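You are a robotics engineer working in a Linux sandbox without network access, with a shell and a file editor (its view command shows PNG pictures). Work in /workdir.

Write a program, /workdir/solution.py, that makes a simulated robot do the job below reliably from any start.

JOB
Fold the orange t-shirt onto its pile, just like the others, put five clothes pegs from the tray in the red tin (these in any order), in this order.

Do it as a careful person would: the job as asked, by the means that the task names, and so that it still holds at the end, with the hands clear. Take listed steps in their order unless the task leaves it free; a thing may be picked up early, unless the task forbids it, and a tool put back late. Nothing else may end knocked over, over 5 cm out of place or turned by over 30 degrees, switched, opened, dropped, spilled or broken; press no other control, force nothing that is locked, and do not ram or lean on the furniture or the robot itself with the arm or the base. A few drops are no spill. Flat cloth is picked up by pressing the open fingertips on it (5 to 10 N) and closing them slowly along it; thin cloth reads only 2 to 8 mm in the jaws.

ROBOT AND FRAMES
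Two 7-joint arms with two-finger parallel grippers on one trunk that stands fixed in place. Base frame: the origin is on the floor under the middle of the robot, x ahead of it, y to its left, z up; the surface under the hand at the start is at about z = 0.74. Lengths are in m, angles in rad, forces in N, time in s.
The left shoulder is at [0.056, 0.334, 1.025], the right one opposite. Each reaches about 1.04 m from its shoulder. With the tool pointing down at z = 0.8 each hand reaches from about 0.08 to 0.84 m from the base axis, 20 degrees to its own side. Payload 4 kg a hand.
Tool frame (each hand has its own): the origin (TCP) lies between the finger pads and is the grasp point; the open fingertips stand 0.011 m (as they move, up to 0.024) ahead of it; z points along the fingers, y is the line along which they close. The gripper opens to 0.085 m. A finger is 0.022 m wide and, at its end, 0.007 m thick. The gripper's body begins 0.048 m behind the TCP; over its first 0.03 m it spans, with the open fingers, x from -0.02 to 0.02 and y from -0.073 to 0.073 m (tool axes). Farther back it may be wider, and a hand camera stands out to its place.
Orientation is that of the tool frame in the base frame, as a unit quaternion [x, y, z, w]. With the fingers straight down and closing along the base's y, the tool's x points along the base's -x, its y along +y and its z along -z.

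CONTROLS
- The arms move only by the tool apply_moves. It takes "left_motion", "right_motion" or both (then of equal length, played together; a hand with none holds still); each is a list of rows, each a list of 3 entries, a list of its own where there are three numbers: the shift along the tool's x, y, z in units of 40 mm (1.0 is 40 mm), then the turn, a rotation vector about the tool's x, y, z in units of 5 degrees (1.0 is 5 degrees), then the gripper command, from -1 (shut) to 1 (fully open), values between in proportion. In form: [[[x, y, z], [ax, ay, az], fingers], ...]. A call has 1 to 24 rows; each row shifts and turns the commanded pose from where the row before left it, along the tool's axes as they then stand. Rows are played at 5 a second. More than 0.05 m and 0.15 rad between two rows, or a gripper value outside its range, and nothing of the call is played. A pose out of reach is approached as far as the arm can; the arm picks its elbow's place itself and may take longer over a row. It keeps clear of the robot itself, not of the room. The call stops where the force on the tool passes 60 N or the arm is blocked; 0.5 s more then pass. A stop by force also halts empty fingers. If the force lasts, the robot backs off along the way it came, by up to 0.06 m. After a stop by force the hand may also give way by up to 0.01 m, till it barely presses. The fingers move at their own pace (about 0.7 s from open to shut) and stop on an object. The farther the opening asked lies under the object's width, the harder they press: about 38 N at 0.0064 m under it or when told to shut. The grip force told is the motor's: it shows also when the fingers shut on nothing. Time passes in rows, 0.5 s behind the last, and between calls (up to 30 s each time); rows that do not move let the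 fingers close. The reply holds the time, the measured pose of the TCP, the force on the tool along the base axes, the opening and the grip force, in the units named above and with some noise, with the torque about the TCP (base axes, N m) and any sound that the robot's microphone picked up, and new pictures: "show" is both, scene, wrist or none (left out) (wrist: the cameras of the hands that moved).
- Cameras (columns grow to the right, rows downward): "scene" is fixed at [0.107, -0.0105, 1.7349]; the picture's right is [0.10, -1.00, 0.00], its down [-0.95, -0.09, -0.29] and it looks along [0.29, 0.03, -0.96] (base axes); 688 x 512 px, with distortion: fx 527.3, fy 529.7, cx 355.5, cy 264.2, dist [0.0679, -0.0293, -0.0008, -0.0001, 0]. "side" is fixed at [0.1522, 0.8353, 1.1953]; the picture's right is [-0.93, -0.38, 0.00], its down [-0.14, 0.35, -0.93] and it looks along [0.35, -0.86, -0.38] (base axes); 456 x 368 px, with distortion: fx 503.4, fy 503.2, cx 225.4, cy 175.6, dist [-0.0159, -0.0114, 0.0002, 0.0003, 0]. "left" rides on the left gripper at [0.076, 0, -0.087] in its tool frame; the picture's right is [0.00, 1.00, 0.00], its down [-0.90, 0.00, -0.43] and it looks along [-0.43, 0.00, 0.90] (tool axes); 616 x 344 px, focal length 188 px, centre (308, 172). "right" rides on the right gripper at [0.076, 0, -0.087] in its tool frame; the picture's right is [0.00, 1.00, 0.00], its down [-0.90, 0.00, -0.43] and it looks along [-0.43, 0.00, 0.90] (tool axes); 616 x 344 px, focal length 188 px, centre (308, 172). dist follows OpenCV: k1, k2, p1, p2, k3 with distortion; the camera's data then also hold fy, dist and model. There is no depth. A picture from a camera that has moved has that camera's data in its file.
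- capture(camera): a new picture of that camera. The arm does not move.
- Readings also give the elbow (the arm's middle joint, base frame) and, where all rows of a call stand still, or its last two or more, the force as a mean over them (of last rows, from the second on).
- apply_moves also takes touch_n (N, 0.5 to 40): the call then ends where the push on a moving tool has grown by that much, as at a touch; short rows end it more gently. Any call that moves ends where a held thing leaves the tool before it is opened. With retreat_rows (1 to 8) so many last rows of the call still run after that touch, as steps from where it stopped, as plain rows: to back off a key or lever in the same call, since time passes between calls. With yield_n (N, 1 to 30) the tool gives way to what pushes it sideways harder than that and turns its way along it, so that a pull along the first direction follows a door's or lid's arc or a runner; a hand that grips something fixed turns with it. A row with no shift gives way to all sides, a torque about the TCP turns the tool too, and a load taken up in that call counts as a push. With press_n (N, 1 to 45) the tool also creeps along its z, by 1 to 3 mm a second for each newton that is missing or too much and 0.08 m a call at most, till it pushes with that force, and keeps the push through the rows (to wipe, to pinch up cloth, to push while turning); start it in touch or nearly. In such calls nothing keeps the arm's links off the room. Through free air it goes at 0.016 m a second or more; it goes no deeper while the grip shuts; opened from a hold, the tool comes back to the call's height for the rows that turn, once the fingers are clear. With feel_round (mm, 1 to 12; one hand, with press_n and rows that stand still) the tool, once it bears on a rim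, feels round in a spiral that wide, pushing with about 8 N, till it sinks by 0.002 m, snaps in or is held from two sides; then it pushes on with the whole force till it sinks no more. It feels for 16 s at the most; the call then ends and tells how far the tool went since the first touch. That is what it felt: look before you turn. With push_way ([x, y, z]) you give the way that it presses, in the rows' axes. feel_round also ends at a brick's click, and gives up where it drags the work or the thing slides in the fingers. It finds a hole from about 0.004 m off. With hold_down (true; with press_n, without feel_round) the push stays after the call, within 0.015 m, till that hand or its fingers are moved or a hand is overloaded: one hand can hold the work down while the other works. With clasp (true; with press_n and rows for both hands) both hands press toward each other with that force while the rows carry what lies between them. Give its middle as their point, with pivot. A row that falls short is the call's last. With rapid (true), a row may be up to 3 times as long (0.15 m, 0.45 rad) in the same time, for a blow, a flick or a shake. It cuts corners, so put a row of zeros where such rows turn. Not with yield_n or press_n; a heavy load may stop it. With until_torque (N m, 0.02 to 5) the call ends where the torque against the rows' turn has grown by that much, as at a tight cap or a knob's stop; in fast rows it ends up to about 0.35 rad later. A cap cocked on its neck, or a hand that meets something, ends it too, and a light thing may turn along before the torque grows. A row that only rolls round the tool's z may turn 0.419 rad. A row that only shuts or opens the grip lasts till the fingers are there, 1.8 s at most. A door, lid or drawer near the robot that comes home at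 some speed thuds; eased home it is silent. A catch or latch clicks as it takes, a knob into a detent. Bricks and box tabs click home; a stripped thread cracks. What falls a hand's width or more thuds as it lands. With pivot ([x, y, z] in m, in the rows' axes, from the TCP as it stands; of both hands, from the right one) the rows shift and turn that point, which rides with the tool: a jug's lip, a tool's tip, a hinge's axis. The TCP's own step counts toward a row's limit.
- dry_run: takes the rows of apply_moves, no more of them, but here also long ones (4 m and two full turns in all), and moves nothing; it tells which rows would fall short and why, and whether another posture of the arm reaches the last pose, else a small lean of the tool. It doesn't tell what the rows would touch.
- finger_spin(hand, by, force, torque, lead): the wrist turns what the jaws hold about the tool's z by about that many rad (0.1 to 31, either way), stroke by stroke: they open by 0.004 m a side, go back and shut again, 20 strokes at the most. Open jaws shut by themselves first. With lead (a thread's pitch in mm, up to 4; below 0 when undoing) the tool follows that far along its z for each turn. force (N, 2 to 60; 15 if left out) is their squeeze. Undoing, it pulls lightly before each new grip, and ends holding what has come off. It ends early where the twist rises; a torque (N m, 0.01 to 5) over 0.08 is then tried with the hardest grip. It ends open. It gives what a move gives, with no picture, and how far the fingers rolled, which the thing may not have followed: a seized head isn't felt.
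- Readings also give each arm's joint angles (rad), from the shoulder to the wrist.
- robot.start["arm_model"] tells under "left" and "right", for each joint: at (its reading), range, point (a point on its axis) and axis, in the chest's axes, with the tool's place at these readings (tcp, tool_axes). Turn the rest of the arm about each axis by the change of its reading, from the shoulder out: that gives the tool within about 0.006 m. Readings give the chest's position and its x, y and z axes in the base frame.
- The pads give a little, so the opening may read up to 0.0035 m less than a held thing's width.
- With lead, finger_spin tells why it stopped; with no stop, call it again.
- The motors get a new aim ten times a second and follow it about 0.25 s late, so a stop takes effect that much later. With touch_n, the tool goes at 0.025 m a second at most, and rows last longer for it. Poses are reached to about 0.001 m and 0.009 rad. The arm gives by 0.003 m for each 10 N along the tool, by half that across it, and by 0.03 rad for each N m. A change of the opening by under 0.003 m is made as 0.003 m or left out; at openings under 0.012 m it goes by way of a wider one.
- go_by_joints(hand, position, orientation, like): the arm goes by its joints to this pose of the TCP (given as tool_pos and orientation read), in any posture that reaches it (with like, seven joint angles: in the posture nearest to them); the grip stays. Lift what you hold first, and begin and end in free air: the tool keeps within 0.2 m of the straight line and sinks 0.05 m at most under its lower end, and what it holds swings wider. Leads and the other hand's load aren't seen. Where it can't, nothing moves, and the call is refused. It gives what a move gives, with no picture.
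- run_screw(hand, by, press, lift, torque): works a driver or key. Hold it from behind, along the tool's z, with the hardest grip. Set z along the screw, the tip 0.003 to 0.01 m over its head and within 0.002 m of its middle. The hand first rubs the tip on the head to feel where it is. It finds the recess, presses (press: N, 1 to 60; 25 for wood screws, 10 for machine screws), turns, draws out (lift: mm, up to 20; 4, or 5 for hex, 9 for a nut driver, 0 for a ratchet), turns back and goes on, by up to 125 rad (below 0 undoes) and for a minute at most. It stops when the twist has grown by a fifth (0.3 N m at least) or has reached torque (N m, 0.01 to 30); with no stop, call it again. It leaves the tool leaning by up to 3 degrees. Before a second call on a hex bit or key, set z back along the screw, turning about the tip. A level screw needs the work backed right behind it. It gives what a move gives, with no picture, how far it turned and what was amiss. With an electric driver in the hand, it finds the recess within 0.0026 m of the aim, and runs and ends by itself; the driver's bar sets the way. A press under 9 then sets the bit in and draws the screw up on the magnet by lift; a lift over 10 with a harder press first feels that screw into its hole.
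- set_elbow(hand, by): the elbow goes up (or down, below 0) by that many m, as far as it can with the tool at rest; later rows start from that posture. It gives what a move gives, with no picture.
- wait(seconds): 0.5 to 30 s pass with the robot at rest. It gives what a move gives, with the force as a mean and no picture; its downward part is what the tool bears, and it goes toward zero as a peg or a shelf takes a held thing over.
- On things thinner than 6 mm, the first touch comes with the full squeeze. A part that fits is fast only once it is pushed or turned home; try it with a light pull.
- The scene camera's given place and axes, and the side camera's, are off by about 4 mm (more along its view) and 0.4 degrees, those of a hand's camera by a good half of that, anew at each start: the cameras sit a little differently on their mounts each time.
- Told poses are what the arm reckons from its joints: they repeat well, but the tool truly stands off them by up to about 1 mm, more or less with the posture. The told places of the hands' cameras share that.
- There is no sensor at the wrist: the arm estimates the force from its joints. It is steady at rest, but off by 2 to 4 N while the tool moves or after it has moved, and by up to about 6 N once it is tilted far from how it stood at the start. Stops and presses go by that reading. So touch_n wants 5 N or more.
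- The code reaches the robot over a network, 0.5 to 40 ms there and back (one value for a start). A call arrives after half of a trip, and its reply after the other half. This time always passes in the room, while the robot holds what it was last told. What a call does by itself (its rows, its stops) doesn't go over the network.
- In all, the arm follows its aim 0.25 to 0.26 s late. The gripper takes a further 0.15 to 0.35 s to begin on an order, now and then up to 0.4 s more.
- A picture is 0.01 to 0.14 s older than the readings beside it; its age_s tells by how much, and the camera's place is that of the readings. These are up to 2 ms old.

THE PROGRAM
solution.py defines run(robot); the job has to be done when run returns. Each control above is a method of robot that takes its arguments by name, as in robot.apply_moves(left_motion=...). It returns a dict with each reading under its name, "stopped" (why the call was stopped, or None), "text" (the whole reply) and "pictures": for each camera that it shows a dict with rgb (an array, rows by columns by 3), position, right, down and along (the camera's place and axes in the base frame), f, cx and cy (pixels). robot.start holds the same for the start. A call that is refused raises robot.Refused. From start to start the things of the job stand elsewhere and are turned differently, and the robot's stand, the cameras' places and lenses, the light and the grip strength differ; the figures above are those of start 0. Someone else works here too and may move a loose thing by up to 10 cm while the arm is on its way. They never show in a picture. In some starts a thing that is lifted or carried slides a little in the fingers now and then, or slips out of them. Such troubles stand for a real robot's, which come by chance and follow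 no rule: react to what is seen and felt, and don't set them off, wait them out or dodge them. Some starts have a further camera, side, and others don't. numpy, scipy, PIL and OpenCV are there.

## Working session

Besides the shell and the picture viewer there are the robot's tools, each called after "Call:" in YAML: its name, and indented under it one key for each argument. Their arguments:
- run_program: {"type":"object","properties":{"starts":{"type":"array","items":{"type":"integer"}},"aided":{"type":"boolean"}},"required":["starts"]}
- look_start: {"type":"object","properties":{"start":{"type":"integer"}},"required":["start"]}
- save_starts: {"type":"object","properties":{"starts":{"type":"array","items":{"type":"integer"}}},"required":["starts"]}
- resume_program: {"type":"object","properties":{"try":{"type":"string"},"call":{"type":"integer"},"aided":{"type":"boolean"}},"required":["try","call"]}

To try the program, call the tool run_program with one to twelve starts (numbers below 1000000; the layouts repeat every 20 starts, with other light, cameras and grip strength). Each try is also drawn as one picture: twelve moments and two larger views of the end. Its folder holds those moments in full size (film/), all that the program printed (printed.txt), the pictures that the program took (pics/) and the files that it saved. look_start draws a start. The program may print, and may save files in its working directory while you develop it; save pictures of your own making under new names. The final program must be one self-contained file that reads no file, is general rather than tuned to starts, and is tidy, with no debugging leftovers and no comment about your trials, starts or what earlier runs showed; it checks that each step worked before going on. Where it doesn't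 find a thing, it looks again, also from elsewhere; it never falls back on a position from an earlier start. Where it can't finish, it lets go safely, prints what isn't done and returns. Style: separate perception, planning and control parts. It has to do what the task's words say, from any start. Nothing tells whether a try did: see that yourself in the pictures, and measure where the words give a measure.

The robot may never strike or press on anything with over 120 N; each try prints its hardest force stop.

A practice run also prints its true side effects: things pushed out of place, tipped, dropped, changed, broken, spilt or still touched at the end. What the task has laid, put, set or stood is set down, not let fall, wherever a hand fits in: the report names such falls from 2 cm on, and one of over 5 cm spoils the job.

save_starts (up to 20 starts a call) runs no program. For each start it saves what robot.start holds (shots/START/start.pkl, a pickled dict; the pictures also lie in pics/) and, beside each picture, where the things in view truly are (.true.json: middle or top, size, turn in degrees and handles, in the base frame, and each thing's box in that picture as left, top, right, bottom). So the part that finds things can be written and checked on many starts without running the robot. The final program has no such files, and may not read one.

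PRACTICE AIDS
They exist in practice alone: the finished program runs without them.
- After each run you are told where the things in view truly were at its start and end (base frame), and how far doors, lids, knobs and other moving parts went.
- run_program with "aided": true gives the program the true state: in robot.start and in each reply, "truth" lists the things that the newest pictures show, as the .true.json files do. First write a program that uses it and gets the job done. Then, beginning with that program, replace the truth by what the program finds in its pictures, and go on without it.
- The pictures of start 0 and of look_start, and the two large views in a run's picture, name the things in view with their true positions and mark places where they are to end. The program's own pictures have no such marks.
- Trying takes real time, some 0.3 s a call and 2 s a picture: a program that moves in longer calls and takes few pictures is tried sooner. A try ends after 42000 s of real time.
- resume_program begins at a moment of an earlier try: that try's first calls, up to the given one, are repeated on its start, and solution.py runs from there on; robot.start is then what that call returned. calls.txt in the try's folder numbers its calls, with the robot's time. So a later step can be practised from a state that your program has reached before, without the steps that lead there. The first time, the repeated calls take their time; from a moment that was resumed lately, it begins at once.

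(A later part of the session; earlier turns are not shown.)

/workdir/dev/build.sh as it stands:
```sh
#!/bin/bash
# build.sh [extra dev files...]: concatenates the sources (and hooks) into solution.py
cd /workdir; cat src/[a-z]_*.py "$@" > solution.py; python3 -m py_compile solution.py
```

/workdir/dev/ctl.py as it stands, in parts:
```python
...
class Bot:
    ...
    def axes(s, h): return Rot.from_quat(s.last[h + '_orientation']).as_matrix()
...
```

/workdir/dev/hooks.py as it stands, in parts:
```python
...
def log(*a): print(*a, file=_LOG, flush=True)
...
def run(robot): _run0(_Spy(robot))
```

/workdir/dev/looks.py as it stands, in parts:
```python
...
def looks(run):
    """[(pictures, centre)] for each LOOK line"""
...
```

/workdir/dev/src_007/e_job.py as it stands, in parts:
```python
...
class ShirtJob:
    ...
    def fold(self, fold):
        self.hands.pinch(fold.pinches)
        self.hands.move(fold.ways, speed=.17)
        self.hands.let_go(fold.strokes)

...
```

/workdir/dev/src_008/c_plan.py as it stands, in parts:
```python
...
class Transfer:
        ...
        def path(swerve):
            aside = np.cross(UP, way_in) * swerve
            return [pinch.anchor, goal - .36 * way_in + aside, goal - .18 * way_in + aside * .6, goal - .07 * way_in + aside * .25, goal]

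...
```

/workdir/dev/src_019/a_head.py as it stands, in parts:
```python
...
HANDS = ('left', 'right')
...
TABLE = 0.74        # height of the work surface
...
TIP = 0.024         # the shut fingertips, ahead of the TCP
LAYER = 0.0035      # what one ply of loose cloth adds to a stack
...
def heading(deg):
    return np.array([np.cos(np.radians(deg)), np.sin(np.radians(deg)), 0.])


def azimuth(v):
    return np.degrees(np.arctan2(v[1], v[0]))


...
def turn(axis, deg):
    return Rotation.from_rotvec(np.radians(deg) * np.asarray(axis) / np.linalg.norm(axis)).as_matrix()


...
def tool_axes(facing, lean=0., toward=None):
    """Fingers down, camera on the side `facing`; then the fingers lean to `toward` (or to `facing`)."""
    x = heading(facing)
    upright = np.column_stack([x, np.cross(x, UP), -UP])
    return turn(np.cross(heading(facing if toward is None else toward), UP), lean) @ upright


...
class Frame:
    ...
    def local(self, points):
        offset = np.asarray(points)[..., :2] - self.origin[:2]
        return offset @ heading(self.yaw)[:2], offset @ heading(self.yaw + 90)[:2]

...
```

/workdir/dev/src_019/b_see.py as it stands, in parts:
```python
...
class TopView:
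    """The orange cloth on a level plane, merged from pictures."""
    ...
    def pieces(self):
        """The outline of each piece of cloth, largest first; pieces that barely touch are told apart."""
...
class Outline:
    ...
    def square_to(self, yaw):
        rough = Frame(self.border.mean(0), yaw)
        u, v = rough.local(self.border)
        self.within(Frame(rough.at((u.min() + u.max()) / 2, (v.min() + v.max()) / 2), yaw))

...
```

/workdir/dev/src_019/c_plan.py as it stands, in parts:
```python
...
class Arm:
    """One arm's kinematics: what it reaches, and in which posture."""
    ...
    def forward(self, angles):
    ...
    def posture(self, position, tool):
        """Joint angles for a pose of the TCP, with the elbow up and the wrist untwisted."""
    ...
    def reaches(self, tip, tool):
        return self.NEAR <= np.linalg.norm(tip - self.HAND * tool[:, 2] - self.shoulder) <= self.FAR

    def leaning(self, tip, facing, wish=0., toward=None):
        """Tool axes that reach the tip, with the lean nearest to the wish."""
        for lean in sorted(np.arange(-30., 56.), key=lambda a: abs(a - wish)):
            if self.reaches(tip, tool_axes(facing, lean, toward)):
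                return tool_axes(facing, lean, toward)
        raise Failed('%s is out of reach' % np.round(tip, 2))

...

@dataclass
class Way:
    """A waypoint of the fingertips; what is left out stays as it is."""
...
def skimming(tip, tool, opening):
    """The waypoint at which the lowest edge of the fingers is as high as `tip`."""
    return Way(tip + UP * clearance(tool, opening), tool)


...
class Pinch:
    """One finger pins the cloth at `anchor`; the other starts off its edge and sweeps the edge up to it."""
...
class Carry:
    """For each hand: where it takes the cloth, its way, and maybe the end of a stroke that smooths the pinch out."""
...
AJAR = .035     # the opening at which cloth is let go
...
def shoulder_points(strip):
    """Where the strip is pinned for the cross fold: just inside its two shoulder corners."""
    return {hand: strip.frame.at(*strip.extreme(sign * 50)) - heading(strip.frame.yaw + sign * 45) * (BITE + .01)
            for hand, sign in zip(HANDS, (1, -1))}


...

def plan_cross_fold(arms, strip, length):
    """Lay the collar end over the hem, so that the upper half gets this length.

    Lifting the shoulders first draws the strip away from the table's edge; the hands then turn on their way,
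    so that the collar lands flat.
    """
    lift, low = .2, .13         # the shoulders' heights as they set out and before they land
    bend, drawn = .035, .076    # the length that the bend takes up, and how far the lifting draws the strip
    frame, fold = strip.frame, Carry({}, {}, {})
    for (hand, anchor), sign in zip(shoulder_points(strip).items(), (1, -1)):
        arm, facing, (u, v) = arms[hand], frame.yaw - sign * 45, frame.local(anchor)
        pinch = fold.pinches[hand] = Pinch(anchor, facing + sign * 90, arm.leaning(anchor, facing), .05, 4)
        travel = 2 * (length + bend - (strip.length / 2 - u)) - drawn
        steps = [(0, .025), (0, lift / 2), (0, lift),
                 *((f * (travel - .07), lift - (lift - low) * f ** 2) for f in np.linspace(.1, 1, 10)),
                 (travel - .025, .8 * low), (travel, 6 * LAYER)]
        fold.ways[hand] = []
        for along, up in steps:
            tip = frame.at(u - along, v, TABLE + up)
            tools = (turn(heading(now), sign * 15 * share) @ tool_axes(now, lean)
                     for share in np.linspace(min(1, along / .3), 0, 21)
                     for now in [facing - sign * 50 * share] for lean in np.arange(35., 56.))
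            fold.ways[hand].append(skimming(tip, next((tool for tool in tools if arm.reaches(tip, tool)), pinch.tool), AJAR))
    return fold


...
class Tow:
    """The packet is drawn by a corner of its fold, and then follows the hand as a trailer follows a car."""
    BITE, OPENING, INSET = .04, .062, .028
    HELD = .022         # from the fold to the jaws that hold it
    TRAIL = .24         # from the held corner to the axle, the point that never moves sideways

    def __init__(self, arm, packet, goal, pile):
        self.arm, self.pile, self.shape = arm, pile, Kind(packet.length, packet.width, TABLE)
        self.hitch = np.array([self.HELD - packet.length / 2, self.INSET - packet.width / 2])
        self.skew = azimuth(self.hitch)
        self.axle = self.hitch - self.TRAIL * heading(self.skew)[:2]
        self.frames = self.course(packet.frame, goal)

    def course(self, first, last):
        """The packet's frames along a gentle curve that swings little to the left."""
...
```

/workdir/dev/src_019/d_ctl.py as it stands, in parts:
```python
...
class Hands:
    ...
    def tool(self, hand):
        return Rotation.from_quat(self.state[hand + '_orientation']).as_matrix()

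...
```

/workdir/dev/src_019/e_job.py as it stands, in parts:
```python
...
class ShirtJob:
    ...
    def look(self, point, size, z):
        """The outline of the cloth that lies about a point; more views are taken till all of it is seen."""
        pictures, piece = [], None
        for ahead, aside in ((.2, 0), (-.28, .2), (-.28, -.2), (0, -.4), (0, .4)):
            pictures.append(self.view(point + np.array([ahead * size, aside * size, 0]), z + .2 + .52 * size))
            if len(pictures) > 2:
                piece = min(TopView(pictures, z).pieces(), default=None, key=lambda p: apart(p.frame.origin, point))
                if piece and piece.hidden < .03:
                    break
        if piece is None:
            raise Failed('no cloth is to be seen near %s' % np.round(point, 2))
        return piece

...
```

```bash
cd /workdir; ls shots | tr '\n' ' '; cat > dev/cross.py <<'E'
import sys,pickle,re,glob; sys.path[:0]=['/workdir','/workdir/dev']
import numpy as np
src=''.join(open(f).read() for f in sorted(glob.glob('/workdir/src/[a-z]_*.py'))); exec(src)
from looks import looks
def setup(run):
    n=int(run.split('start')[1]); st=pickle.load(open('/workdir/shots/%d/start.pkl'%(n%20),'rb')); arms={h:Arm(st,h) for h in HANDS}
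    L=open(run+'/log.txt').read().split('\n'); i=[k for k,l in enumerate(L) if l.startswith('fold_across')][0]
    k=sum(l.startswith('LOOK') for l in L[:i])-1; fs,ctr=looks(run)[k]
    strip=TopView([pickle.load(open(f,'rb'))['right'] for f in fs],TABLE+2*LAYER).pieces()[0]; strip.square_to(strip.frame.yaw)
    return arms,strip,L,i
if __name__=='__main__':
  np.set_printoptions(precision=3,suppress=True,linewidth=200)
  for n in sys.argv[1:]:
    arms,strip,L,i=setup('/workdir/runs/019_start'+n); fold=plan_cross_fold(arms,strip,.366)
    print(n,strip.frame,strip.length)
    for h in HANDS:
        a=arms[h]
        for w in fold.ways[h][-6:]:
            wr=w.tip-a.HAND*w.tool[:,2]; print('  ',h,w.tip,'z',w.tool[:,2],'x',w.tool[:,0],'wrist',wr,'d %.3f'%np.linalg.norm(wr-a.shoulder),a.posture(w.tip-TIP*w.tool[:,2],w.tool).round(1))
    for h,q in zip(HANDS,re.findall(r'MISS \S+ q=(\[.*?\])',L[i])):
        at,R,P,_=arms[h].forward(np.array(eval(q))); print('  FK',h,at+TIP*R[:,2],'z',R[:,2],'x',R[:,0],'wrist',P[5],'d %.3f'%np.linalg.norm(P[5]-arms[h].shoulder),'elbow',P[3],arms[h].shoulder)
E
python3 dev/cross.py 86 88 98 80
```

```text
0 1 10 11 12 13 14 15 16 17 18 19 2 3 4 5 6 60 61 62 63 65 68 69 7 70 74 76 77 78 8 9 86 Frame(origin=array([ 0.635, -0.103,  0.74 ]), yaw=np.float64(-0.2935042593716367)) 0.7064312799026442
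   left [ 0.554 -0.006  0.917] z [ 0.158 -0.591 -0.791] x [-0.223 -0.802  0.554] wrist [0.501 0.191 1.181] d 0.488 [-0.1  0.7 -0.7  1.7 -0.2  0.5  1.6]
   left [ 0.501 -0.005  0.906] z [ 0.158 -0.591 -0.791] x [-0.223 -0.802  0.554] wrist [0.448 0.192 1.17 ] d 0.437 [-0.2  0.6 -0.7  1.9 -0.3  0.4  1.6]
   left [ 0.447 -0.005  0.894] z [ 0.158 -0.591 -0.791] x [-0.223 -0.802  0.554] wrist [0.394 0.192 1.158] d 0.385 [-0.2  0.6 -0.8  2.1 -0.4  0.2  1.7]
   left [ 0.394 -0.005  0.881] z [ 0.158 -0.591 -0.791] x [-0.223 -0.802  0.554] wrist [0.341 0.192 1.145] d 0.335 [-0.2  0.5 -0.9  2.2 -0.6  0.1  1.8]
   left [ 0.349 -0.005  0.851] z [ 0.523 -0.528 -0.669] x [ 0.471 -0.476  0.743] wrist [0.174 0.171 1.074] d 0.201 [ 0.6  0.6 -0.5  2.5 -0.4 -0.9  0.3]
   left [ 0.324 -0.005  0.768] z [ 0.523 -0.528 -0.669] x [ 0.471 -0.476  0.743] wrist [0.149 0.172 0.991] d 0.185 [ 0.7  1.  -0.5  2.5 -0.4 -1.5  0.2]
   right [ 0.555 -0.2    0.917] z [ 0.164  0.589 -0.791] x [-0.215  0.804  0.554] wrist [ 0.5   -0.397  1.181] d 0.471 [-0.6  0.6 -0.6  1.8 -0.5  0.8  2.1]
   right [ 0.502 -0.2    0.906] z [ 0.164  0.589 -0.791] x [-0.215  0.804  0.554] wrist [ 0.448 -0.396  1.17 ] d 0.419 [-0.6  0.5 -0.6  1.9 -0.6  0.7  2.3]
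   right [ 0.45  -0.2    0.894] z [ 0.164  0.589 -0.791] x [-0.215  0.804  0.554] wrist [ 0.395 -0.396  1.158] d 0.367 [-0.6  0.4 -0.5  2.1 -0.7  0.7  2.5]
   right [ 0.397 -0.199  0.881] z [ 0.164  0.589 -0.791] x [-0.215  0.804  0.554] wrist [ 0.343 -0.396  1.145] d 0.314 [-0.6  0.4 -0.4  2.3 -0.9  0.6  2.7]
   right [ 0.352 -0.199  0.858] z [ 0.099  0.788 -0.608] x [-0.252  0.611  0.751] wrist [ 0.32  -0.462  1.06 ] d 0.293 [-0.9  0.7 -0.5  2.4 -0.9  0.7  3.1]
   right [ 0.327 -0.199  0.775] z [ 0.081  0.829 -0.554] x [-0.258  0.554  0.791] wrist [ 0.3   -0.475  0.96 ] d 0.288 [-1.1  1.2 -0.7  2.4 -0.7  0.3  3.1]
  FK left [ 0.367 -0.005  0.862] z [ 0.391 -0.587 -0.709] x [ 0.262 -0.667  0.697] wrist [0.236 0.191 1.099] d 0.236 elbow [0.337 0.365 1.34 ] [0.06  0.33  1.025]
  FK right [ 0.359 -0.199  0.861] z [ 0.107  0.768 -0.632] x [-0.247  0.636  0.731] wrist [ 0.323 -0.455  1.071] d 0.295 elbow [ 0.191 -0.608  1.313] [ 0.06  -0.33   1.025]
88 Frame(origin=array([ 0.578, -0.092,  0.74 ]), yaw=np.float64(0.9471330888492584)) 0.7009284436765051
   left [0.492 0.001 0.917] z [ 0.171 -0.587 -0.791] x [-0.206 -0.807  0.554] wrist [0.435 0.197 1.181] d 0.427 [-0.2  0.6 -0.7  1.9 -0.4  0.4  1.7]
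   left [0.438 0.001 0.906] z [ 0.171 -0.587 -0.791] x [-0.206 -0.807  0.554] wrist [0.381 0.196 1.17 ] d 0.377 [-0.2  0.5 -0.8  2.1 -0.5  0.3  1.8]
   left [ 0.385 -0.     0.894] z [ 0.171 -0.587 -0.791] x [-0.206 -0.807  0.554] wrist [0.328 0.196 1.158] d 0.328 [-0.2  0.5 -0.9  2.2 -0.7  0.1  1.9]
   left [ 0.331 -0.001  0.874] z [ 0.37  -0.358 -0.857] x [ 0.616 -0.596  0.515] wrist [0.208 0.118 1.16 ] d 0.292 [ 1.3  0.2  0.4  2.4  0.3 -0.  -0.5]
   left [ 0.286 -0.002  0.848] z [ 0.37  -0.358 -0.857] x [ 0.616 -0.596  0.515] wrist [0.163 0.117 1.134] d 0.260 [ 1.6  0.3  0.6  2.5  0.1 -0.1 -0.4]
   left [ 0.261 -0.002  0.765] z [ 0.37  -0.358 -0.857] x [ 0.616 -0.596  0.515] wrist [0.138 0.117 1.051] d 0.228 [ 1.3  0.6  0.1  2.5 -0.3 -0.6 -0.2]
   right [ 0.495 -0.193  0.917] z [ 0.151  0.592 -0.791] x [-0.233  0.799  0.554] wrist [ 0.444 -0.391  1.181] d 0.419 [-0.6  0.5 -0.5  1.9 -0.6  0.7  2.3]
   right [ 0.441 -0.194  0.906] z [ 0.151  0.592 -0.791] x [-0.233  0.799  0.554] wrist [ 0.39  -0.391  1.17 ] d 0.366 [-0.6  0.4 -0.5  2.1 -0.8  0.7  2.5]
   right [ 0.387 -0.195  0.894] z [ 0.151  0.592 -0.791] x [-0.233  0.799  0.554] wrist [ 0.336 -0.392  1.158] d 0.313 [-0.5  0.3 -0.3  2.3 -0.9  0.7  2.7]
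   right [ 0.333 -0.196  0.884] z [ 0.063  0.83  -0.554] x [-0.27   0.549  0.791] wrist [ 0.312 -0.472  1.069] d 0.293 [-0.9  0.6 -0.5  2.4 -0.9  0.8  3.1]
   right [ 0.288 -0.196  0.847] z [ 0.294  0.304 -0.906] x [0.63  0.651 0.423] wrist [ 0.19  -0.298  1.149] d 0.183 [-0.   0.  -0.2  2.5 -1.4  0.2  1.9]
   right [ 0.263 -0.197  0.764] z [ 0.294  0.304 -0.906] x [0.63  0.651 0.423] wrist [ 0.165 -0.298  1.066] d 0.117 [-0.4  0.5 -0.9  2.5 -0.4 -0.6  0.8]
  FK left [0.345 0.007 0.876] z [ 0.351 -0.397 -0.848] x [ 0.509 -0.679  0.529] wrist [0.228 0.139 1.159] d 0.287 elbow [0.414 0.377 1.249] [0.06  0.33  1.025]
  FK right [ 0.349 -0.189  0.881] z [ 0.272  0.396 -0.877] x [0.411 0.776 0.478] wrist [ 0.258 -0.322  1.174] d 0.248 elbow [ 0.448 -0.488  0.987] [ 0.06  -0.33   1.025]
98 Frame(origin=array([ 0.628, -0.15 ,  0.74 ]), yaw=np.float64(-0.18966237503290614)) 0.704631706471853
   left [ 0.545 -0.056  0.917] z [ 0.159 -0.59  -0.791] x [-0.222 -0.802  0.554] wrist [0.492 0.14  1.181] d 0.497 [-0.   0.7 -0.7  1.7 -0.2  0.5  1.4]
   left [ 0.491 -0.056  0.906] z [ 0.159 -0.59  -0.791] x [-0.222 -0.802  0.554] wrist [0.438 0.141 1.17 ] d 0.447 [-0.   0.6 -0.7  1.8 -0.2  0.3  1.4]
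   left [ 0.437 -0.056  0.894] z [ 0.159 -0.59  -0.791] x [-0.222 -0.802  0.554] wrist [0.384 0.141 1.158] d 0.398 [-0.   0.6 -0.7  2.  -0.3  0.2  1.5]
   left [ 0.383 -0.056  0.881] z [ 0.159 -0.59  -0.791] x [-0.222 -0.802  0.554] wrist [0.33  0.141 1.145] d 0.351 [ 0.   0.5 -0.8  2.2 -0.4  0.   1.5]
   left [ 0.338 -0.056  0.855] z [ 0.159 -0.59  -0.791] x [-0.222 -0.802  0.554] wrist [0.285 0.141 1.119] d 0.309 [ 0.1  0.6 -0.8  2.3 -0.3 -0.2  1.4]
   left [ 0.313 -0.056  0.768] z [ 0.548 -0.551 -0.629] x [ 0.444 -0.446  0.777] wrist [0.13  0.128 0.978] d 0.219 [ 1.   1.  -0.3  2.5 -0.5 -1.4  0. ]
   right [ 0.545 -0.245  0.917] z [ 0.163  0.589 -0.791] x [-0.217  0.804  0.554] wrist [ 0.49  -0.441  1.181] d 0.471 [-0.6  0.6 -0.6  1.8 -0.5  0.8  2.2]
   right [ 0.491 -0.245  0.906] z [ 0.163  0.589 -0.791] x [-0.217  0.804  0.554] wrist [ 0.437 -0.441  1.17 ] d 0.419 [-0.7  0.5 -0.5  1.9 -0.6  0.8  2.4]
   right [ 0.437 -0.244  0.894] z [ 0.163  0.589 -0.791] x [-0.217  0.804  0.554] wrist [ 0.383 -0.441  1.158] d 0.367 [-0.7  0.4 -0.4  2.1 -0.7  0.8  2.6]
   right [ 0.384 -0.244  0.881] z [ 0.163  0.589 -0.791] x [-0.217  0.804  0.554] wrist [ 0.329 -0.441  1.145] d 0.315 [-0.6  0.4 -0.3  2.3 -0.9  0.8  2.8]
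   right [ 0.339 -0.244  0.857] z [ 0.115  0.744 -0.659] x [-0.246  0.664  0.706] wrist [ 0.3   -0.492  1.077] d 0.295 [-0.9  0.6 -0.4  2.4 -0.8  0.8  3.1]
   right [ 0.314 -0.244  0.775] z [ 0.093  0.799 -0.595] x [-0.255  0.596  0.761] wrist [ 0.283 -0.51   0.973] d 0.291 [-1.1  1.  -0.6  2.4 -0.6  0.4  3.1]
  FK left [ 0.33  -0.056  0.811] z [ 0.358 -0.613 -0.704] x [ 0.154 -0.705  0.692] wrist [0.211 0.149 1.045] d 0.237 elbow [0.416 0.281 1.243] [0.06  0.33  1.025]
  FK right [ 0.324 -0.244  0.797] z [ 0.103  0.774 -0.624] x [-0.249  0.628  0.738] wrist [ 0.289 -0.502  1.005] d 0.287 elbow [ 0.176 -0.668  1.247] [ 0.06  -0.33   1.025]
80 Frame(origin=array([ 0.579, -0.21 ,  0.74 ]), yaw=np.float64(-0.4301498033909237)) 0.6993617020084283
   left [ 0.494 -0.113  0.917] z [ 0.157 -0.591 -0.791] x [-0.225 -0.801  0.554] wrist [0.441 0.084 1.181] d 0.480 [ 0.1  0.6 -0.7  1.7 -0.1  0.4  1.2]
   left [ 0.44  -0.112  0.906] z [ 0.157 -0.591 -0.791] x [-0.225 -0.801  0.554] wrist [0.388 0.085 1.17 ] d 0.434 [ 0.2  0.6 -0.7  1.9 -0.1  0.2  1.2]
   left [ 0.386 -0.112  0.894] z [ 0.157 -0.591 -0.791] x [-0.225 -0.801  0.554] wrist [0.334 0.085 1.158] d 0.391 [ 0.2  0.5 -0.7  2.  -0.2  0.1  1.2]
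   left [ 0.333 -0.112  0.881] z [ 0.157 -0.591 -0.791] x [-0.225 -0.801  0.554] wrist [0.28  0.086 1.145] d 0.350 [ 0.4  0.5 -0.6  2.2 -0.1 -0.   1. ]
   left [ 0.288 -0.111  0.855] z [ 0.157 -0.591 -0.791] x [-0.225 -0.801  0.554] wrist [0.235 0.086 1.119] d 0.315 [ 0.5  0.5 -0.5  2.3 -0.1 -0.2  0.9]
   left [ 0.263 -0.111  0.769] z [ 0.281 -0.514 -0.811] x [ 0.162 -0.807  0.568] wrist [0.169 0.06  1.04 ] d 0.291 [ 1.2  0.7  0.1  2.4 -0.1 -0.5  0.2]
   right [ 0.495 -0.309  0.917] z [ 0.166  0.589 -0.791] x [-0.213  0.805  0.554] wrist [ 0.439 -0.505  1.181] d 0.446 [-0.7  0.5 -0.4  1.9 -0.6  1.   2.5]
   right [ 0.442 -0.309  0.906] z [ 0.166  0.589 -0.791] x [-0.213  0.805  0.554] wrist [ 0.387 -0.505  1.17 ] d 0.398 [-0.7  0.4 -0.3  2.  -0.7  0.9  2.6]
   right [ 0.39  -0.308  0.894] z [ 0.166  0.589 -0.791] x [-0.213  0.805  0.554] wrist [ 0.334 -0.505  1.158] d 0.352 [-0.7  0.4 -0.2  2.2 -0.7  0.9  2.8]
   right [ 0.337 -0.308  0.881] z [ 0.166  0.589 -0.791] x [-0.213  0.805  0.554] wrist [ 0.282 -0.504  1.145] d 0.307 [-0.7  0.3 -0.   2.3 -0.8  0.9  3. ]
   right [ 0.292 -0.308  0.857] z [ 0.126  0.719 -0.683] x [-0.239  0.69   0.683] wrist [ 0.25  -0.548  1.084] d 0.295 [-1.2  0.6 -0.4  2.4 -0.6  0.9  3.1]
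   right [ 0.267 -0.307  0.774] z [ 0.109  0.766 -0.634] x [-0.247  0.638  0.729] wrist [ 0.231 -0.563  0.986] d 0.292 [-1.3  1.  -0.5  2.4 -0.4  0.6  3.1]
```

```bash
cd /workdir; python3 - <<'E'
p='src/c_plan.py'; s=open(p).read()
old=s[s.index('def plan_cross_fold('):s.index('@dataclass\nclass Packet')]
new='''def carrying_tools(facing, sign, share):
    """Tool axes for a hand that carries a shoulder and has made this share of its inward turn, the best first."""
    if share < 1:       # far out, the turn may have to wait
        postures = [(50 * part, 15 * part) for part in np.linspace(share, 0, 21)]
    else:               # near the trunk, the tilt may have to give
        postures = [(50, tilt) for tilt in range(15, -30, -1)]
    for (swing, tilt), lean in product(postures, sorted(range(59), key=lambda a: abs(a - 35))):
        yield turn(heading(facing - sign * swing), sign * tilt) @ tool_axes(facing - sign * swing, lean)


def plan_cross_fold(arms, strip, length):
    """Lay the collar end over the hem, so that the upper half gets this length.

    Lifting the shoulders first draws the strip away from the table's edge; the hands then turn on their way,
    so that the collar lands flat.
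    """
    lift, low = .2, .13         # the shoulders' heights as they set out and before they land
    bend, drawn = .035, .076    # the length that the bend takes up, and how far the lifting draws the strip
    frame, fold = strip.frame, Carry({}, {}, {})
    for (hand, anchor), sign in zip(shoulder_points(strip).items(), (1, -1)):
        arm, facing, (u, v) = arms[hand], frame.yaw - sign * 45, frame.local(anchor)
        tool = arm.leaning(anchor, facing)
        fold.pinches[hand], fold.ways[hand] = Pinch(anchor, facing + sign * 90, tool, .05, 4), []
        travel = 2 * (length + bend - (strip.length / 2 - u)) - drawn
        steps = [(0, .025), (0, lift / 2), (0, lift),
                 *((f * (travel - .07), lift - (lift - low) * f ** 2) for f in np.linspace(.1, 1, 10)),
                 (travel - .025, .8 * low), (travel, 6 * LAYER)]
        for along, up in steps:
            tip = frame.at(u - along, v, TABLE + up)
            tool = next((axes for axes in carrying_tools(facing, sign, along / .3) if arm.reaches(tip, axes)), tool)
            fold.ways[hand].append(skimming(tip, tool, AJAR))
    return fold


'''
s=s.replace(old,new)
s=s.replace('''    TRAIL = .24         # from the held corner to the axle, the point that never moves sideways
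''','''    TRAIL = .24         # from the held corner to the axle, the point that never moves sideways
    DRAG = (-.011, 0)   # where in the packet the friction acts, which lines up behind the held corner
''').replace("self.skew = azimuth(self.hitch)","self.skew = azimuth(self.hitch - self.DRAG)")
open(p,'w').write(s)
p='src/e_job.py'; s=open(p).read()
s=s.replace("((.2, 0), (-.28, .2), (-.28, -.2), (0, -.4), (0, .4))","((-.28, -.2), (-.28, .2), (.2, 0), (0, -.4), (0, .4))")
open(p,'w').write(s)
E
cat > /tmp/allcross.py <<'E'
import sys; sys.argv=['x']; sys.path.insert(0,'/workdir/dev')
from cross import *
import time
for run in sorted(glob.glob('/workdir/runs/019_*'))+sorted(glob.glob('/workdir/runs/015_*')):
    arms,strip,L,i=setup(run); t=time.time(); fold=plan_cross_fold(arms,strip,.366); s='%s %.1fs'%(run[-7:],time.time()-t)
    for h in HANDS:
        a=arms[h]; W=fold.ways[h]; d=[np.linalg.norm(w.tip-a.HAND*w.tool[:,2]-a.shoulder) for w in W]
        T=[fold.pinches[h].tool]+[w.tool for w in W]; jump=[np.degrees(Rotation.from_matrix(x.T@y).magnitude()) for x,y in zip(T,T[1:])]
        s+=' | %s d %.3f..%.3f jump %2.0f@%2d z %s q %s'%(h[0],min(d),max(d),max(jump),np.argmax(jump),W[-1].tool[:,2].round(2),a.posture(W[-1].tip-TIP*W[-1].tool[:,2],W[-1].tool).round(1))
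    print(s)
E
python3 /tmp/allcross.py
```

```text
start80 0.0s | l d 0.294..0.715 jump 12@ 3 z [ 0.16 -0.56 -0.81] q [ 0.9  0.7 -0.3  2.4  0.  -0.5  0.7] | r d 0.292..0.703 jump 12@ 0 z [ 0.11  0.77 -0.63] q [-1.3  1.  -0.5  2.4 -0.4  0.6  3.1]
start83 0.0s | l d 0.329..0.716 jump 12@ 4 z [ 0.16 -0.59 -0.79] q [ 0.8  0.7 -0.3  2.2  0.1 -0.4  0.7] | r d 0.290..0.715 jump 13@ 3 z [ 0.14  0.66 -0.74] q [-1.3  0.8 -0.5  2.4 -0.5  0.5  3.1]
start84 0.0s | l d 0.333..0.716 jump 13@ 3 z [ 0.16 -0.59 -0.79] q [ 0.9  0.7 -0.2  2.2  0.1 -0.4  0.6] | r d 0.290..0.715 jump 10@ 3 z [ 0.14  0.67 -0.73] q [-1.3  0.8 -0.5  2.4 -0.4  0.5  3.1]
start85 0.0s | l d 0.291..0.716 jump 12@ 3 z [ 0.16 -0.55 -0.82] q [ 0.8  0.7 -0.2  2.4  0.  -0.5  0.7] | r d 0.291..0.700 jump 13@ 0 z [ 0.11  0.79 -0.61] q [-1.3  1.  -0.5  2.4 -0.4  0.6  3.1]
start86 0.0s | l d 0.292..0.715 jump 13@ 3 z [ 0.21 -0.36 -0.91] q [ 0.8  0.6 -0.1  2.4  0.2 -0.2  0.6] | r d 0.288..0.714 jump 16@13 z [ 0.08  0.83 -0.55] q [-1.1  1.2 -0.7  2.4 -0.7  0.3  3.1]
start87 0.0s | l d 0.314..0.714 jump 13@ 3 z [ 0.17 -0.59 -0.79] q [ 0.6  0.8 -0.4  2.3  0.1 -0.5  0.9] | r d 0.291..0.716 jump 15@ 3 z [ 0.13  0.66 -0.74] q [-1.1  0.8 -0.5  2.4 -0.6  0.5  3.1]
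start88 0.1s | l d 0.295..0.712 jump 11@13 z [ 0.24 -0.21 -0.95] q [ 1.4  0.5  0.3  2.4  0.7 -0.1 -0.2] | r d 0.289..0.706 jump 58@14 z [-0.1   0.84 -0.53] q [-0.9  1.1 -0.4  2.4 -0.8  0.6  3.1]
start92 0.0s | l d 0.293..0.714 jump 12@ 3 z [ 0.18 -0.53 -0.83] q [ 0.9  0.7 -0.2  2.4  0.  -0.5  0.6] | r d 0.289..0.705 jump 13@13 z [ 0.09  0.79 -0.61] q [-1.3  1.  -0.5  2.4 -0.4  0.6  3.1]
start94 0.0s | l d 0.304..0.715 jump 13@ 3 z [ 0.16 -0.59 -0.79] q [ 0.7  0.7 -0.4  2.3  0.  -0.5  0.8] | r d 0.291..0.715 jump 11@ 3 z [ 0.11  0.73 -0.67] q [-1.2  0.9 -0.5  2.4 -0.5  0.5  3.1]
start96 0.0s | l d 0.338..0.716 jump 13@ 3 z [ 0.17 -0.59 -0.79] q [ 0.9  0.7 -0.2  2.2  0.1 -0.4  0.6] | r d 0.293..0.714 jump 10@ 3 z [ 0.14  0.66 -0.74] q [-1.3  0.8 -0.5  2.4 -0.4  0.5  3.1]
start98 0.0s | l d 0.292..0.714 jump 13@ 3 z [ 0.18 -0.5  -0.84] q [ 0.6  0.7 -0.3  2.4  0.1 -0.4  0.9] | r d 0.291..0.716 jump 14@ 3 z [ 0.09  0.8  -0.59] q [-1.1  1.  -0.6  2.4 -0.6  0.4  3.1]
start99 0.0s | l d 0.296..0.716 jump 13@ 3 z [ 0.16 -0.59 -0.79] q [ 0.6  0.8 -0.4  2.3  0.  -0.5  0.9] | r d 0.291..0.714 jump 12@ 3 z [ 0.11  0.74 -0.66] q [-1.2  0.9 -0.6  2.4 -0.6  0.5  3.1]
start60 0.1s | l d 0.292..0.715 jump 12@ 3 z [ 0.18 -0.55 -0.82] q [ 1.   0.7 -0.2  2.4  0.  -0.5  0.6] | r d 0.289..0.707 jump 19@12 z [-0.07  0.85 -0.53] q [-1.   1.1 -0.4  2.4 -0.7  0.6  3.1]
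start61 0.0s | l d 0.305..0.714 jump 13@ 3 z [ 0.16 -0.59 -0.79] q [ 0.7  0.7 -0.4  2.3  0.  -0.5  0.8] | r d 0.291..0.716 jump 10@ 3 z [ 0.13  0.68 -0.72] q [-1.2  0.9 -0.5  2.4 -0.5  0.5  3.1]
start62 0.0s | l d 0.294..0.715 jump 12@ 3 z [ 0.18 -0.52 -0.84] q [ 0.9  0.7 -0.2  2.4  0.1 -0.4  0.7] | r d 0.290..0.705 jump 13@13 z [ 0.1   0.8  -0.59] q [-1.3  1.  -0.5  2.4 -0.4  0.6  3.1]
start63 0.0s | l d 0.340..0.715 jump 13@ 3 z [ 0.16 -0.59 -0.79] q [ 0.9  0.7 -0.2  2.2  0.1 -0.4  0.6] | r d 0.295..0.716 jump 11@ 3 z [ 0.15  0.6  -0.78] q [-1.3  0.8 -0.5  2.4 -0.5  0.5  3.1]
start65 0.1s | l d 0.292..0.714 jump 12@ 3 z [ 0.18 -0.53 -0.83] q [ 1.   0.7 -0.1  2.4  0.  -0.5  0.6] | r d 0.288..0.716 jump 19@12 z [-0.06  0.85 -0.53] q [-1.1  1.  -0.3  2.4 -0.5  0.6  3.1]
start68 0.1s | l d 0.294..0.715 jump 12@13 z [ 0.23 -0.27 -0.94] q [ 1.3  0.5  0.3  2.4  0.5 -0.1  0. ] | r d 0.288..0.694 jump 15@12 z [-0.02  0.85 -0.53] q [-1.   1.1 -0.5  2.4 -0.7  0.5  3.1]
start69 0.0s | l d 0.293..0.715 jump 12@ 3 z [ 0.17 -0.55 -0.82] q [ 0.8  0.7 -0.2  2.4  0.  -0.5  0.7] | r d 0.292..0.704 jump 12@ 0 z [ 0.11  0.76 -0.65] q [-1.3  0.9 -0.5  2.4 -0.4  0.6  3.1]
start70 0.0s | l d 0.294..0.713 jump 11@ 3 z [ 0.2 -0.4 -0.9] q [ 1.1  0.6  0.   2.4  0.2 -0.3  0.5] | r d 0.289..0.694 jump 14@13 z [ 0.09  0.85 -0.53] q [-1.3  1.1 -0.6  2.4 -0.4  0.5  3.1]
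start74 0.0s | l d 0.305..0.714 jump 13@ 3 z [ 0.16 -0.59 -0.79] q [ 0.5  0.8 -0.4  2.3  0.  -0.5  0.9] | r d 0.289..0.715 jump 13@ 3 z [ 0.12  0.72 -0.68] q [-1.2  0.9 -0.6  2.4 -0.6  0.5  3.1]
start76 0.0s | l d 0.330..0.716 jump 13@ 3 z [ 0.15 -0.59 -0.79] q [ 0.9  0.7 -0.2  2.2  0.1 -0.5  0.6] | r d 0.293..0.714 jump  9@ 3 z [ 0.15  0.66 -0.74] q [-1.3  0.8 -0.5  2.4 -0.4  0.6  3.1]
start77 0.0s | l d 0.326..0.716 jump 13@ 3 z [ 0.17 -0.59 -0.79] q [ 1.   0.7 -0.2  2.3  0.1 -0.5  0.6] | r d 0.291..0.715 jump  9@ 3 z [ 0.14  0.65 -0.75] q [-1.3  0.8 -0.5  2.4 -0.4  0.6  3.1]
start78 0.0s | l d 0.292..0.714 jump 13@ 3 z [ 0.18 -0.52 -0.84] q [ 0.6  0.7 -0.3  2.4  0.1 -0.4  0.8] | r d 0.291..0.715 jump 13@ 3 z [ 0.09  0.78 -0.62] q [-1.1  1.  -0.6  2.4 -0.6  0.4  3.1]
```

```bash
cd /workdir; python3 - <<'E'
p='src/c_plan.py'; s=open(p).read()
s=s.replace('''            tool = next((axes for axes in carrying_tools(facing, sign, along / .3) if arm.reaches(tip, axes)), tool)
''','''            gentle = (axes for axes in carrying_tools(facing, sign, along / .3) if axes[:, 2] @ tool[:, 2] > .85)
            tool = next((axes for axes in gentle if arm.reaches(tip, axes)), tool)
''')
open(p,'w').write(s)
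E
python3 /tmp/allcross.py | awk '/start(88|68|86|70|60|80)/'; cat dev/fake.py | head -80
```

```text
start80 0.0s | l d 0.294..0.715 jump 12@ 3 z [ 0.16 -0.56 -0.81] q [ 0.9  0.7 -0.3  2.4  0.  -0.5  0.7] | r d 0.292..0.703 jump 12@ 0 z [ 0.11  0.77 -0.63] q [-1.3  1.  -0.5  2.4 -0.4  0.6  3.1]
start86 0.0s | l d 0.292..0.715 jump 13@ 3 z [ 0.21 -0.36 -0.91] q [ 0.8  0.6 -0.1  2.4  0.2 -0.2  0.6] | r d 0.288..0.714 jump 16@13 z [ 0.08  0.83 -0.55] q [-1.1  1.2 -0.7  2.4 -0.7  0.3  3.1]
start88 0.1s | l d 0.295..0.712 jump 11@13 z [ 0.24 -0.21 -0.95] q [ 1.4  0.5  0.3  2.4  0.7 -0.1 -0.2] | r d 0.289..0.706 jump 20@12 z [-0.1   0.84 -0.53] q [-0.9  1.1 -0.4  2.4 -0.8  0.6  3.1]
start60 0.1s | l d 0.292..0.715 jump 12@ 3 z [ 0.18 -0.55 -0.82] q [ 1.   0.7 -0.2  2.4  0.  -0.5  0.6] | r d 0.289..0.707 jump 19@12 z [-0.07  0.85 -0.53] q [-1.   1.1 -0.4  2.4 -0.7  0.6  3.1]
start68 0.1s | l d 0.294..0.715 jump 12@13 z [ 0.23 -0.27 -0.94] q [ 1.3  0.5  0.3  2.4  0.5 -0.1  0. ] | r d 0.288..0.694 jump 15@12 z [-0.02  0.85 -0.53] q [-1.   1.1 -0.5  2.4 -0.7  0.5  3.1]
start70 0.0s | l d 0.294..0.713 jump 11@ 3 z [ 0.2 -0.4 -0.9] q [ 1.1  0.6  0.   2.4  0.2 -0.3  0.5] | r d 0.289..0.694 jump 14@13 z [ 0.09  0.85 -0.53] q [-1.3  1.1 -0.6  2.4 -0.4  0.5  3.1]
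"""Stand-in for the robot with the local cloth model: catches slips in the code."""
import pickle, json, glob, sys, os, numpy as np, cv2
sys.path.insert(0,'/workdir/dev')
from cloth import Cloth, sheet
from scipy.spatial.transform import Rotation as Rot
PILE={0:(.473,-.662,3),3:(.536,-.751,5),6:(.561,-.604,15),8:(.446,-.543,3),10:(.413,-.602,1),14:(.548,-.688,10),17:(.503,-.753,7),18:(.507,-.592,1),19:(.52,-.666,-1)}
SHIRT={0:(.233,-.2),3:(.283,-.25),6:(.333,-.1),8:(.233,-.1),10:(.233,-.15),14:(.333,-.2),17:(.233,-.25),18:(.333,-.15),19:(.333,-.2)}
PILE={int(k):tuple(v) for k,v in json.load(open('/workdir/dev/piles.json')).items()}
for ks,v in (((0,2,5,9,11,12,13),(.233,-.2)),((1,7),(.283,-.2)),((3,4,16),(.283,-.25)),((10,15),(.233,-.15))):
    SHIRT.update({k:v for k in ks})
class Fake:
    class Refused(Exception): pass
    def __init__(s,n,D=1.2e-5):
        s.start=pickle.load(open(f'/workdir/shots/{n}/start.pkl','rb')); s.st=dict(s.start); s.st['text']=''; s.st['stopped']=None
        s.start['pictures']={c:s.start['pictures'][c] for c in('left','right')}
        s.c=Cloth(D=D,xh=SHIRT[n][0],yc=SHIRT[n][1],pile=PILE[n],th=.004); s.idle=9; s.R0={}; s.off={}; s.slip=None; s.ngrab=0
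    def pose(s,h): return np.array(s.st[h+'_tool_pos']),Rot.from_quat(s.st[h+'_orientation']).as_matrix()
    def apply_moves(s,**k):
        hs=[h for h in('left','right') if k.get(h+'_motion')]; n=len(k[hs[0]+'_motion']); assert n<=24; s.st['stopped']=None; c=s.c
        for i in range(n):
            ways={}
            for h in hs:
                assert len(k[h+'_motion'])==n; d,r,g=k[h+'_motion'][i]; p,R=s.pose(h)
                assert np.linalg.norm(d)*.04<=.05 and np.radians(np.linalg.norm(r)*5)<=.15 and abs(g)<=1,(d,r,g)
                p=p+R@d*.04; R=R@Rot.from_rotvec(np.radians(5)*np.array(r)).as_matrix(); tip=p+.024*R[:,2]; w=(g+1)*.0425
                if k.get('touch_n') and tip[2]<.778: p[2]+=.778-tip[2]; s.st['stopped']='touch'
                if h in c.grips and ((w>.012 and not k.get('press_n')) or (not k.get('press_n') and s.st[h+'_width']==0)): c.drop(h); s.idle=0
                if k.get('press_n') and w>.08 and h not in c.grips:
                    d=c.X[:,:3]-tip; idx=np.nonzero((abs(abs(d@R[:,1])-.046)<.009)&(abs(d[:,:2]@R[:2,0])<.014))[0]
                    s.off[h]=c.grab(h,tip[:2],idx=idx)-tip; s.R0[h]=R; s.wd[h]=w
                if k.get('press_n') and w<.001 and h not in c.grips:
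                    q=tip.copy(); shut=s.st[h+'_width']>0
                    idx=np.nonzero(np.linalg.norm(c.X[:,:2]-q[:2],axis=1)<.019)[0]
                    if len(idx): s.off[h]=c.grab(h,q[:2],idx=idx)-tip; s.R0[h]=R; s.ngrab+=1; s.off[h][2]=min(s.off[h][2],.003); s.wd=getattr(s,'wd',{}); s.wd[h]=min(.012,.0008*len(idx))*shut
                if h in c.grips:
                    ways[h]=[(tip+s.off[h],R@s.R0[h].T)]; w=s.wd[h]
                    if w>.08: ways[h]=[(np.r_[tip[:2],c.grips[h][2][2]],Rot.from_rotvec([0,0,np.arctan2(R[1,1],R[0,1])-np.arctan2(s.R0[h][1,1],s.R0[h][0,1])]).as_matrix())]
                    if s.slip and s.slip(s,h,tip): c.drop(h); del ways[h]; w=0.; s.st['stopped']='a held thing left the tool'; s.idle=0
                s.st.update({h+'_tool_pos':p.tolist(),h+'_orientation':Rot.from_matrix(R).as_quat().tolist(),h+'_width':w})
            if ways: c.move(ways,T=.2); s.idle=0
            elif s.idle<4: c.advance(.2); s.idle+=1
            s.st['t']+=.2
            if s.st['stopped']: break
        s.st['t']+=.5
        if c.grips: c.shot(span=1.1,ctr=(.6,-.35,.8))
        return dict(s.st)
    def go_by_joints(s,hand,position,orientation,like=None):
        s.st.update({hand+'_tool_pos':position,hand+'_orientation':orientation,hand+'_joint angles':like}); return dict(s.st)
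    def capture(s,camera):
        p,R=s.pose(camera); cam=dict(position=p+R@[.076,0,-.087],right=R@[0,1,0],down=R@[-.903,0,-.43],along=R@[-.43,0,.903],f=187.5,cx=308.,cy=172.)
        im=np.full((344,616,3),(90,115,150),'u1')
        def poly(P,col):
            d=P-cam['position']; z=d@cam['along']
            if z.min()>.01: cv2.fillPoly(im,[np.round((np.c_[d@cam['right'],d@cam['down']]/z[:,None]*187.5+[307.5,171.5])*16).astype('i4')],col,8,4)
        c=s.c; b,ax,ay=c.box[5,:3],c.box[6,:3],c.box[7,:3]
        poly(np.array([b+ax*u+ay*v+[0,0,.072] for u,v in((-.175,.137),(.145,.137),(.175,.075),(.16,0),(.175,-.075),(.145,-.137),(-.175,-.137))]),(205,105,55))
        X=c.X[:,:3]
        for t in c.T[np.argsort(X[c.T][:,:,2].mean(1))]: poly(X[t],(215,110,55))
        half=np.array([(308,300),(218,300),(220,262),(240,230),(238,200),(225,200),(180,252),(130,262),(50,344),(308,344)])
        for q in (half,half*[-1,1]+[616,0]): cv2.fillPoly(im,[q.astype('i4')],(30,30,30))
        cam['rgb']=im; c.shot(span=1.1,ctr=(.6,-.35,.8),label='look')
        return dict(s.st,pictures={camera:cam})
    def wait(s,seconds): return dict(s.st)
def one(n):
    d=f'/tmp/fk/{n}'; os.makedirs(d,exist_ok=True); os.chdir(d); sys.path.insert(0,os.environ.get('SOL','/workdir')); import solution
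    r=Fake(int(n))
    if os.environ.get('SLIP'): r.slip=eval(os.environ['SLIP'])
    try: solution.run(r)
    finally: sheet([cv2.resize(f,(200,200),interpolation=cv2.INTER_AREA) for f in r.c.frames],8,f'/tmp/fk/{n}.png')
if __name__=='__main__':
    from multiprocessing import Pool
    with Pool(2,maxtasksperchild=1) as p: p.map(one,sys.argv[1:],1)
```

```bash
cd /workdir; grep -o "^[a-z_]* .*MISS [0-9.]*" runs/019_*/log.txt runs/015_*/log.txt | sed 's/ t=.*| \([lr]\) \(\[[^]]*\]\) MISS/ \1 \2 MISS/' | cut -c1-150; echo; grep -h "^     !" runs/019_*/log.txt runs/015_*/log.txt | sed 's/[0-9.]\+/N/g' | cut -c1-140 | sort | uniq -c | sort -rn | head -20; echo; for r in runs/019_*; do echo $r $(grep -c JOINTS $r/log.txt) $(grep -c "^pinch" $r/log.txt) $(tail -1 $r/calls.txt); done
```

```text
runs/019_start86/log.txt:fold_across  r [0.359, -0.199, 0.861] MISS 0.091
runs/019_start86/log.txt:fold_across  r [0.355, -0.199, 0.859] MISS 0.088
runs/019_start88/log.txt:fold_across  r [0.349, -0.189, 0.881] MISS 0.146
runs/019_start88/log.txt:fold_across  r [0.342, -0.193, 0.88] MISS 0.141
runs/019_start98/log.txt:fold_across  r [0.324, -0.244, 0.797] MISS 0.023
runs/019_start98/log.txt:fold_across  l [0.331, -0.059, 0.803] MISS 0.038
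runs/019_start98/log.txt:lift_off     l [0.323, -0.046, 0.856] MISS 0.054

     30      ! left hand out of reach, approached as far as the arm can: row N (row N: joint N at its end (N is at the shoulder); short by N m and N
     11      ! right hand out of reach, approached as far as the arm can: row N (row N: joint N, N at its end (N is at the shoulder); short by N m a
      1      ! right hand out of reach, approached as far as the arm can: row N (row N: joint N at its end (N is at the shoulder); short by N m and 

runs/019_start80 6 10 211 328.1 s apply_moves
runs/019_start83 4 10 231 356.9 s apply_moves
runs/019_start84 4 10 218 323.1 s apply_moves
runs/019_start85 5 10 209 321.8 s apply_moves
runs/019_start86 5 10 230 347.0 s apply_moves
runs/019_start87 4 10 211 315.5 s apply_moves
runs/019_start88 5 10 220 332.4 s apply_moves
runs/019_start92 6 10 208 321.7 s apply_moves
runs/019_start94 4 10 220 331.8 s apply_moves
runs/019_start96 4 10 219 328.8 s apply_moves
runs/019_start98 4 10 231 354.1 s apply_moves
runs/019_start99 4 10 220 331.4 s apply_moves
```

```bash
cd /workdir; dev/build.sh; time python3 dev/fake.py 8 6 2>&1 | tail -5; python3 -c "
import cv2,numpy as np
a=[cv2.imread('/tmp/fk/%d.png'%n) for n in (8,6)]; cv2.imwrite('/tmp/a.jpg',np.vstack([x[-600:] for x in a]))"
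```

```text
Not done: put the pegs in the tin (the red tin was not found).
Not done: put the pegs in the tin (the red tin was not found).
real	0m59.760s
user	1m55.732s
sys	0m0.616s
```

View /tmp/a.jpg

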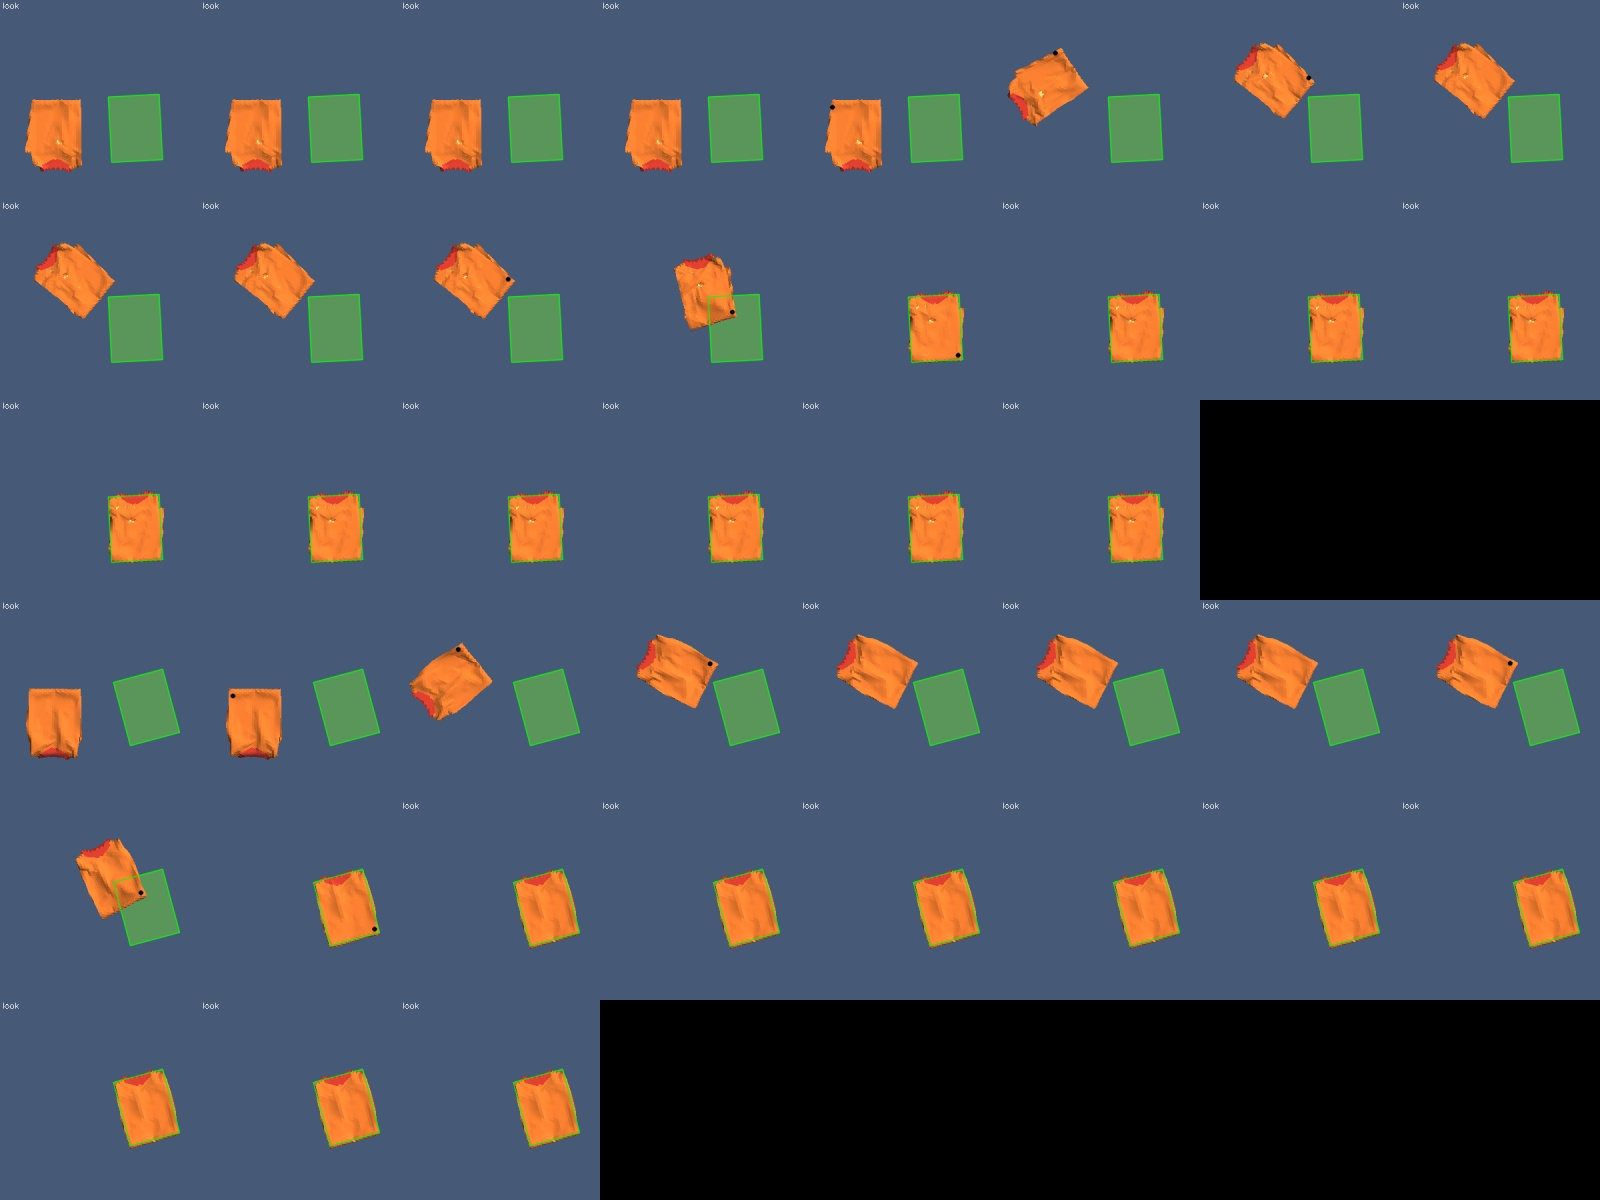

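```bash
cd /workdir; dev/build.sh dev/hooks.py; cp -r src dev/src_020
```

```text
(no output)
```

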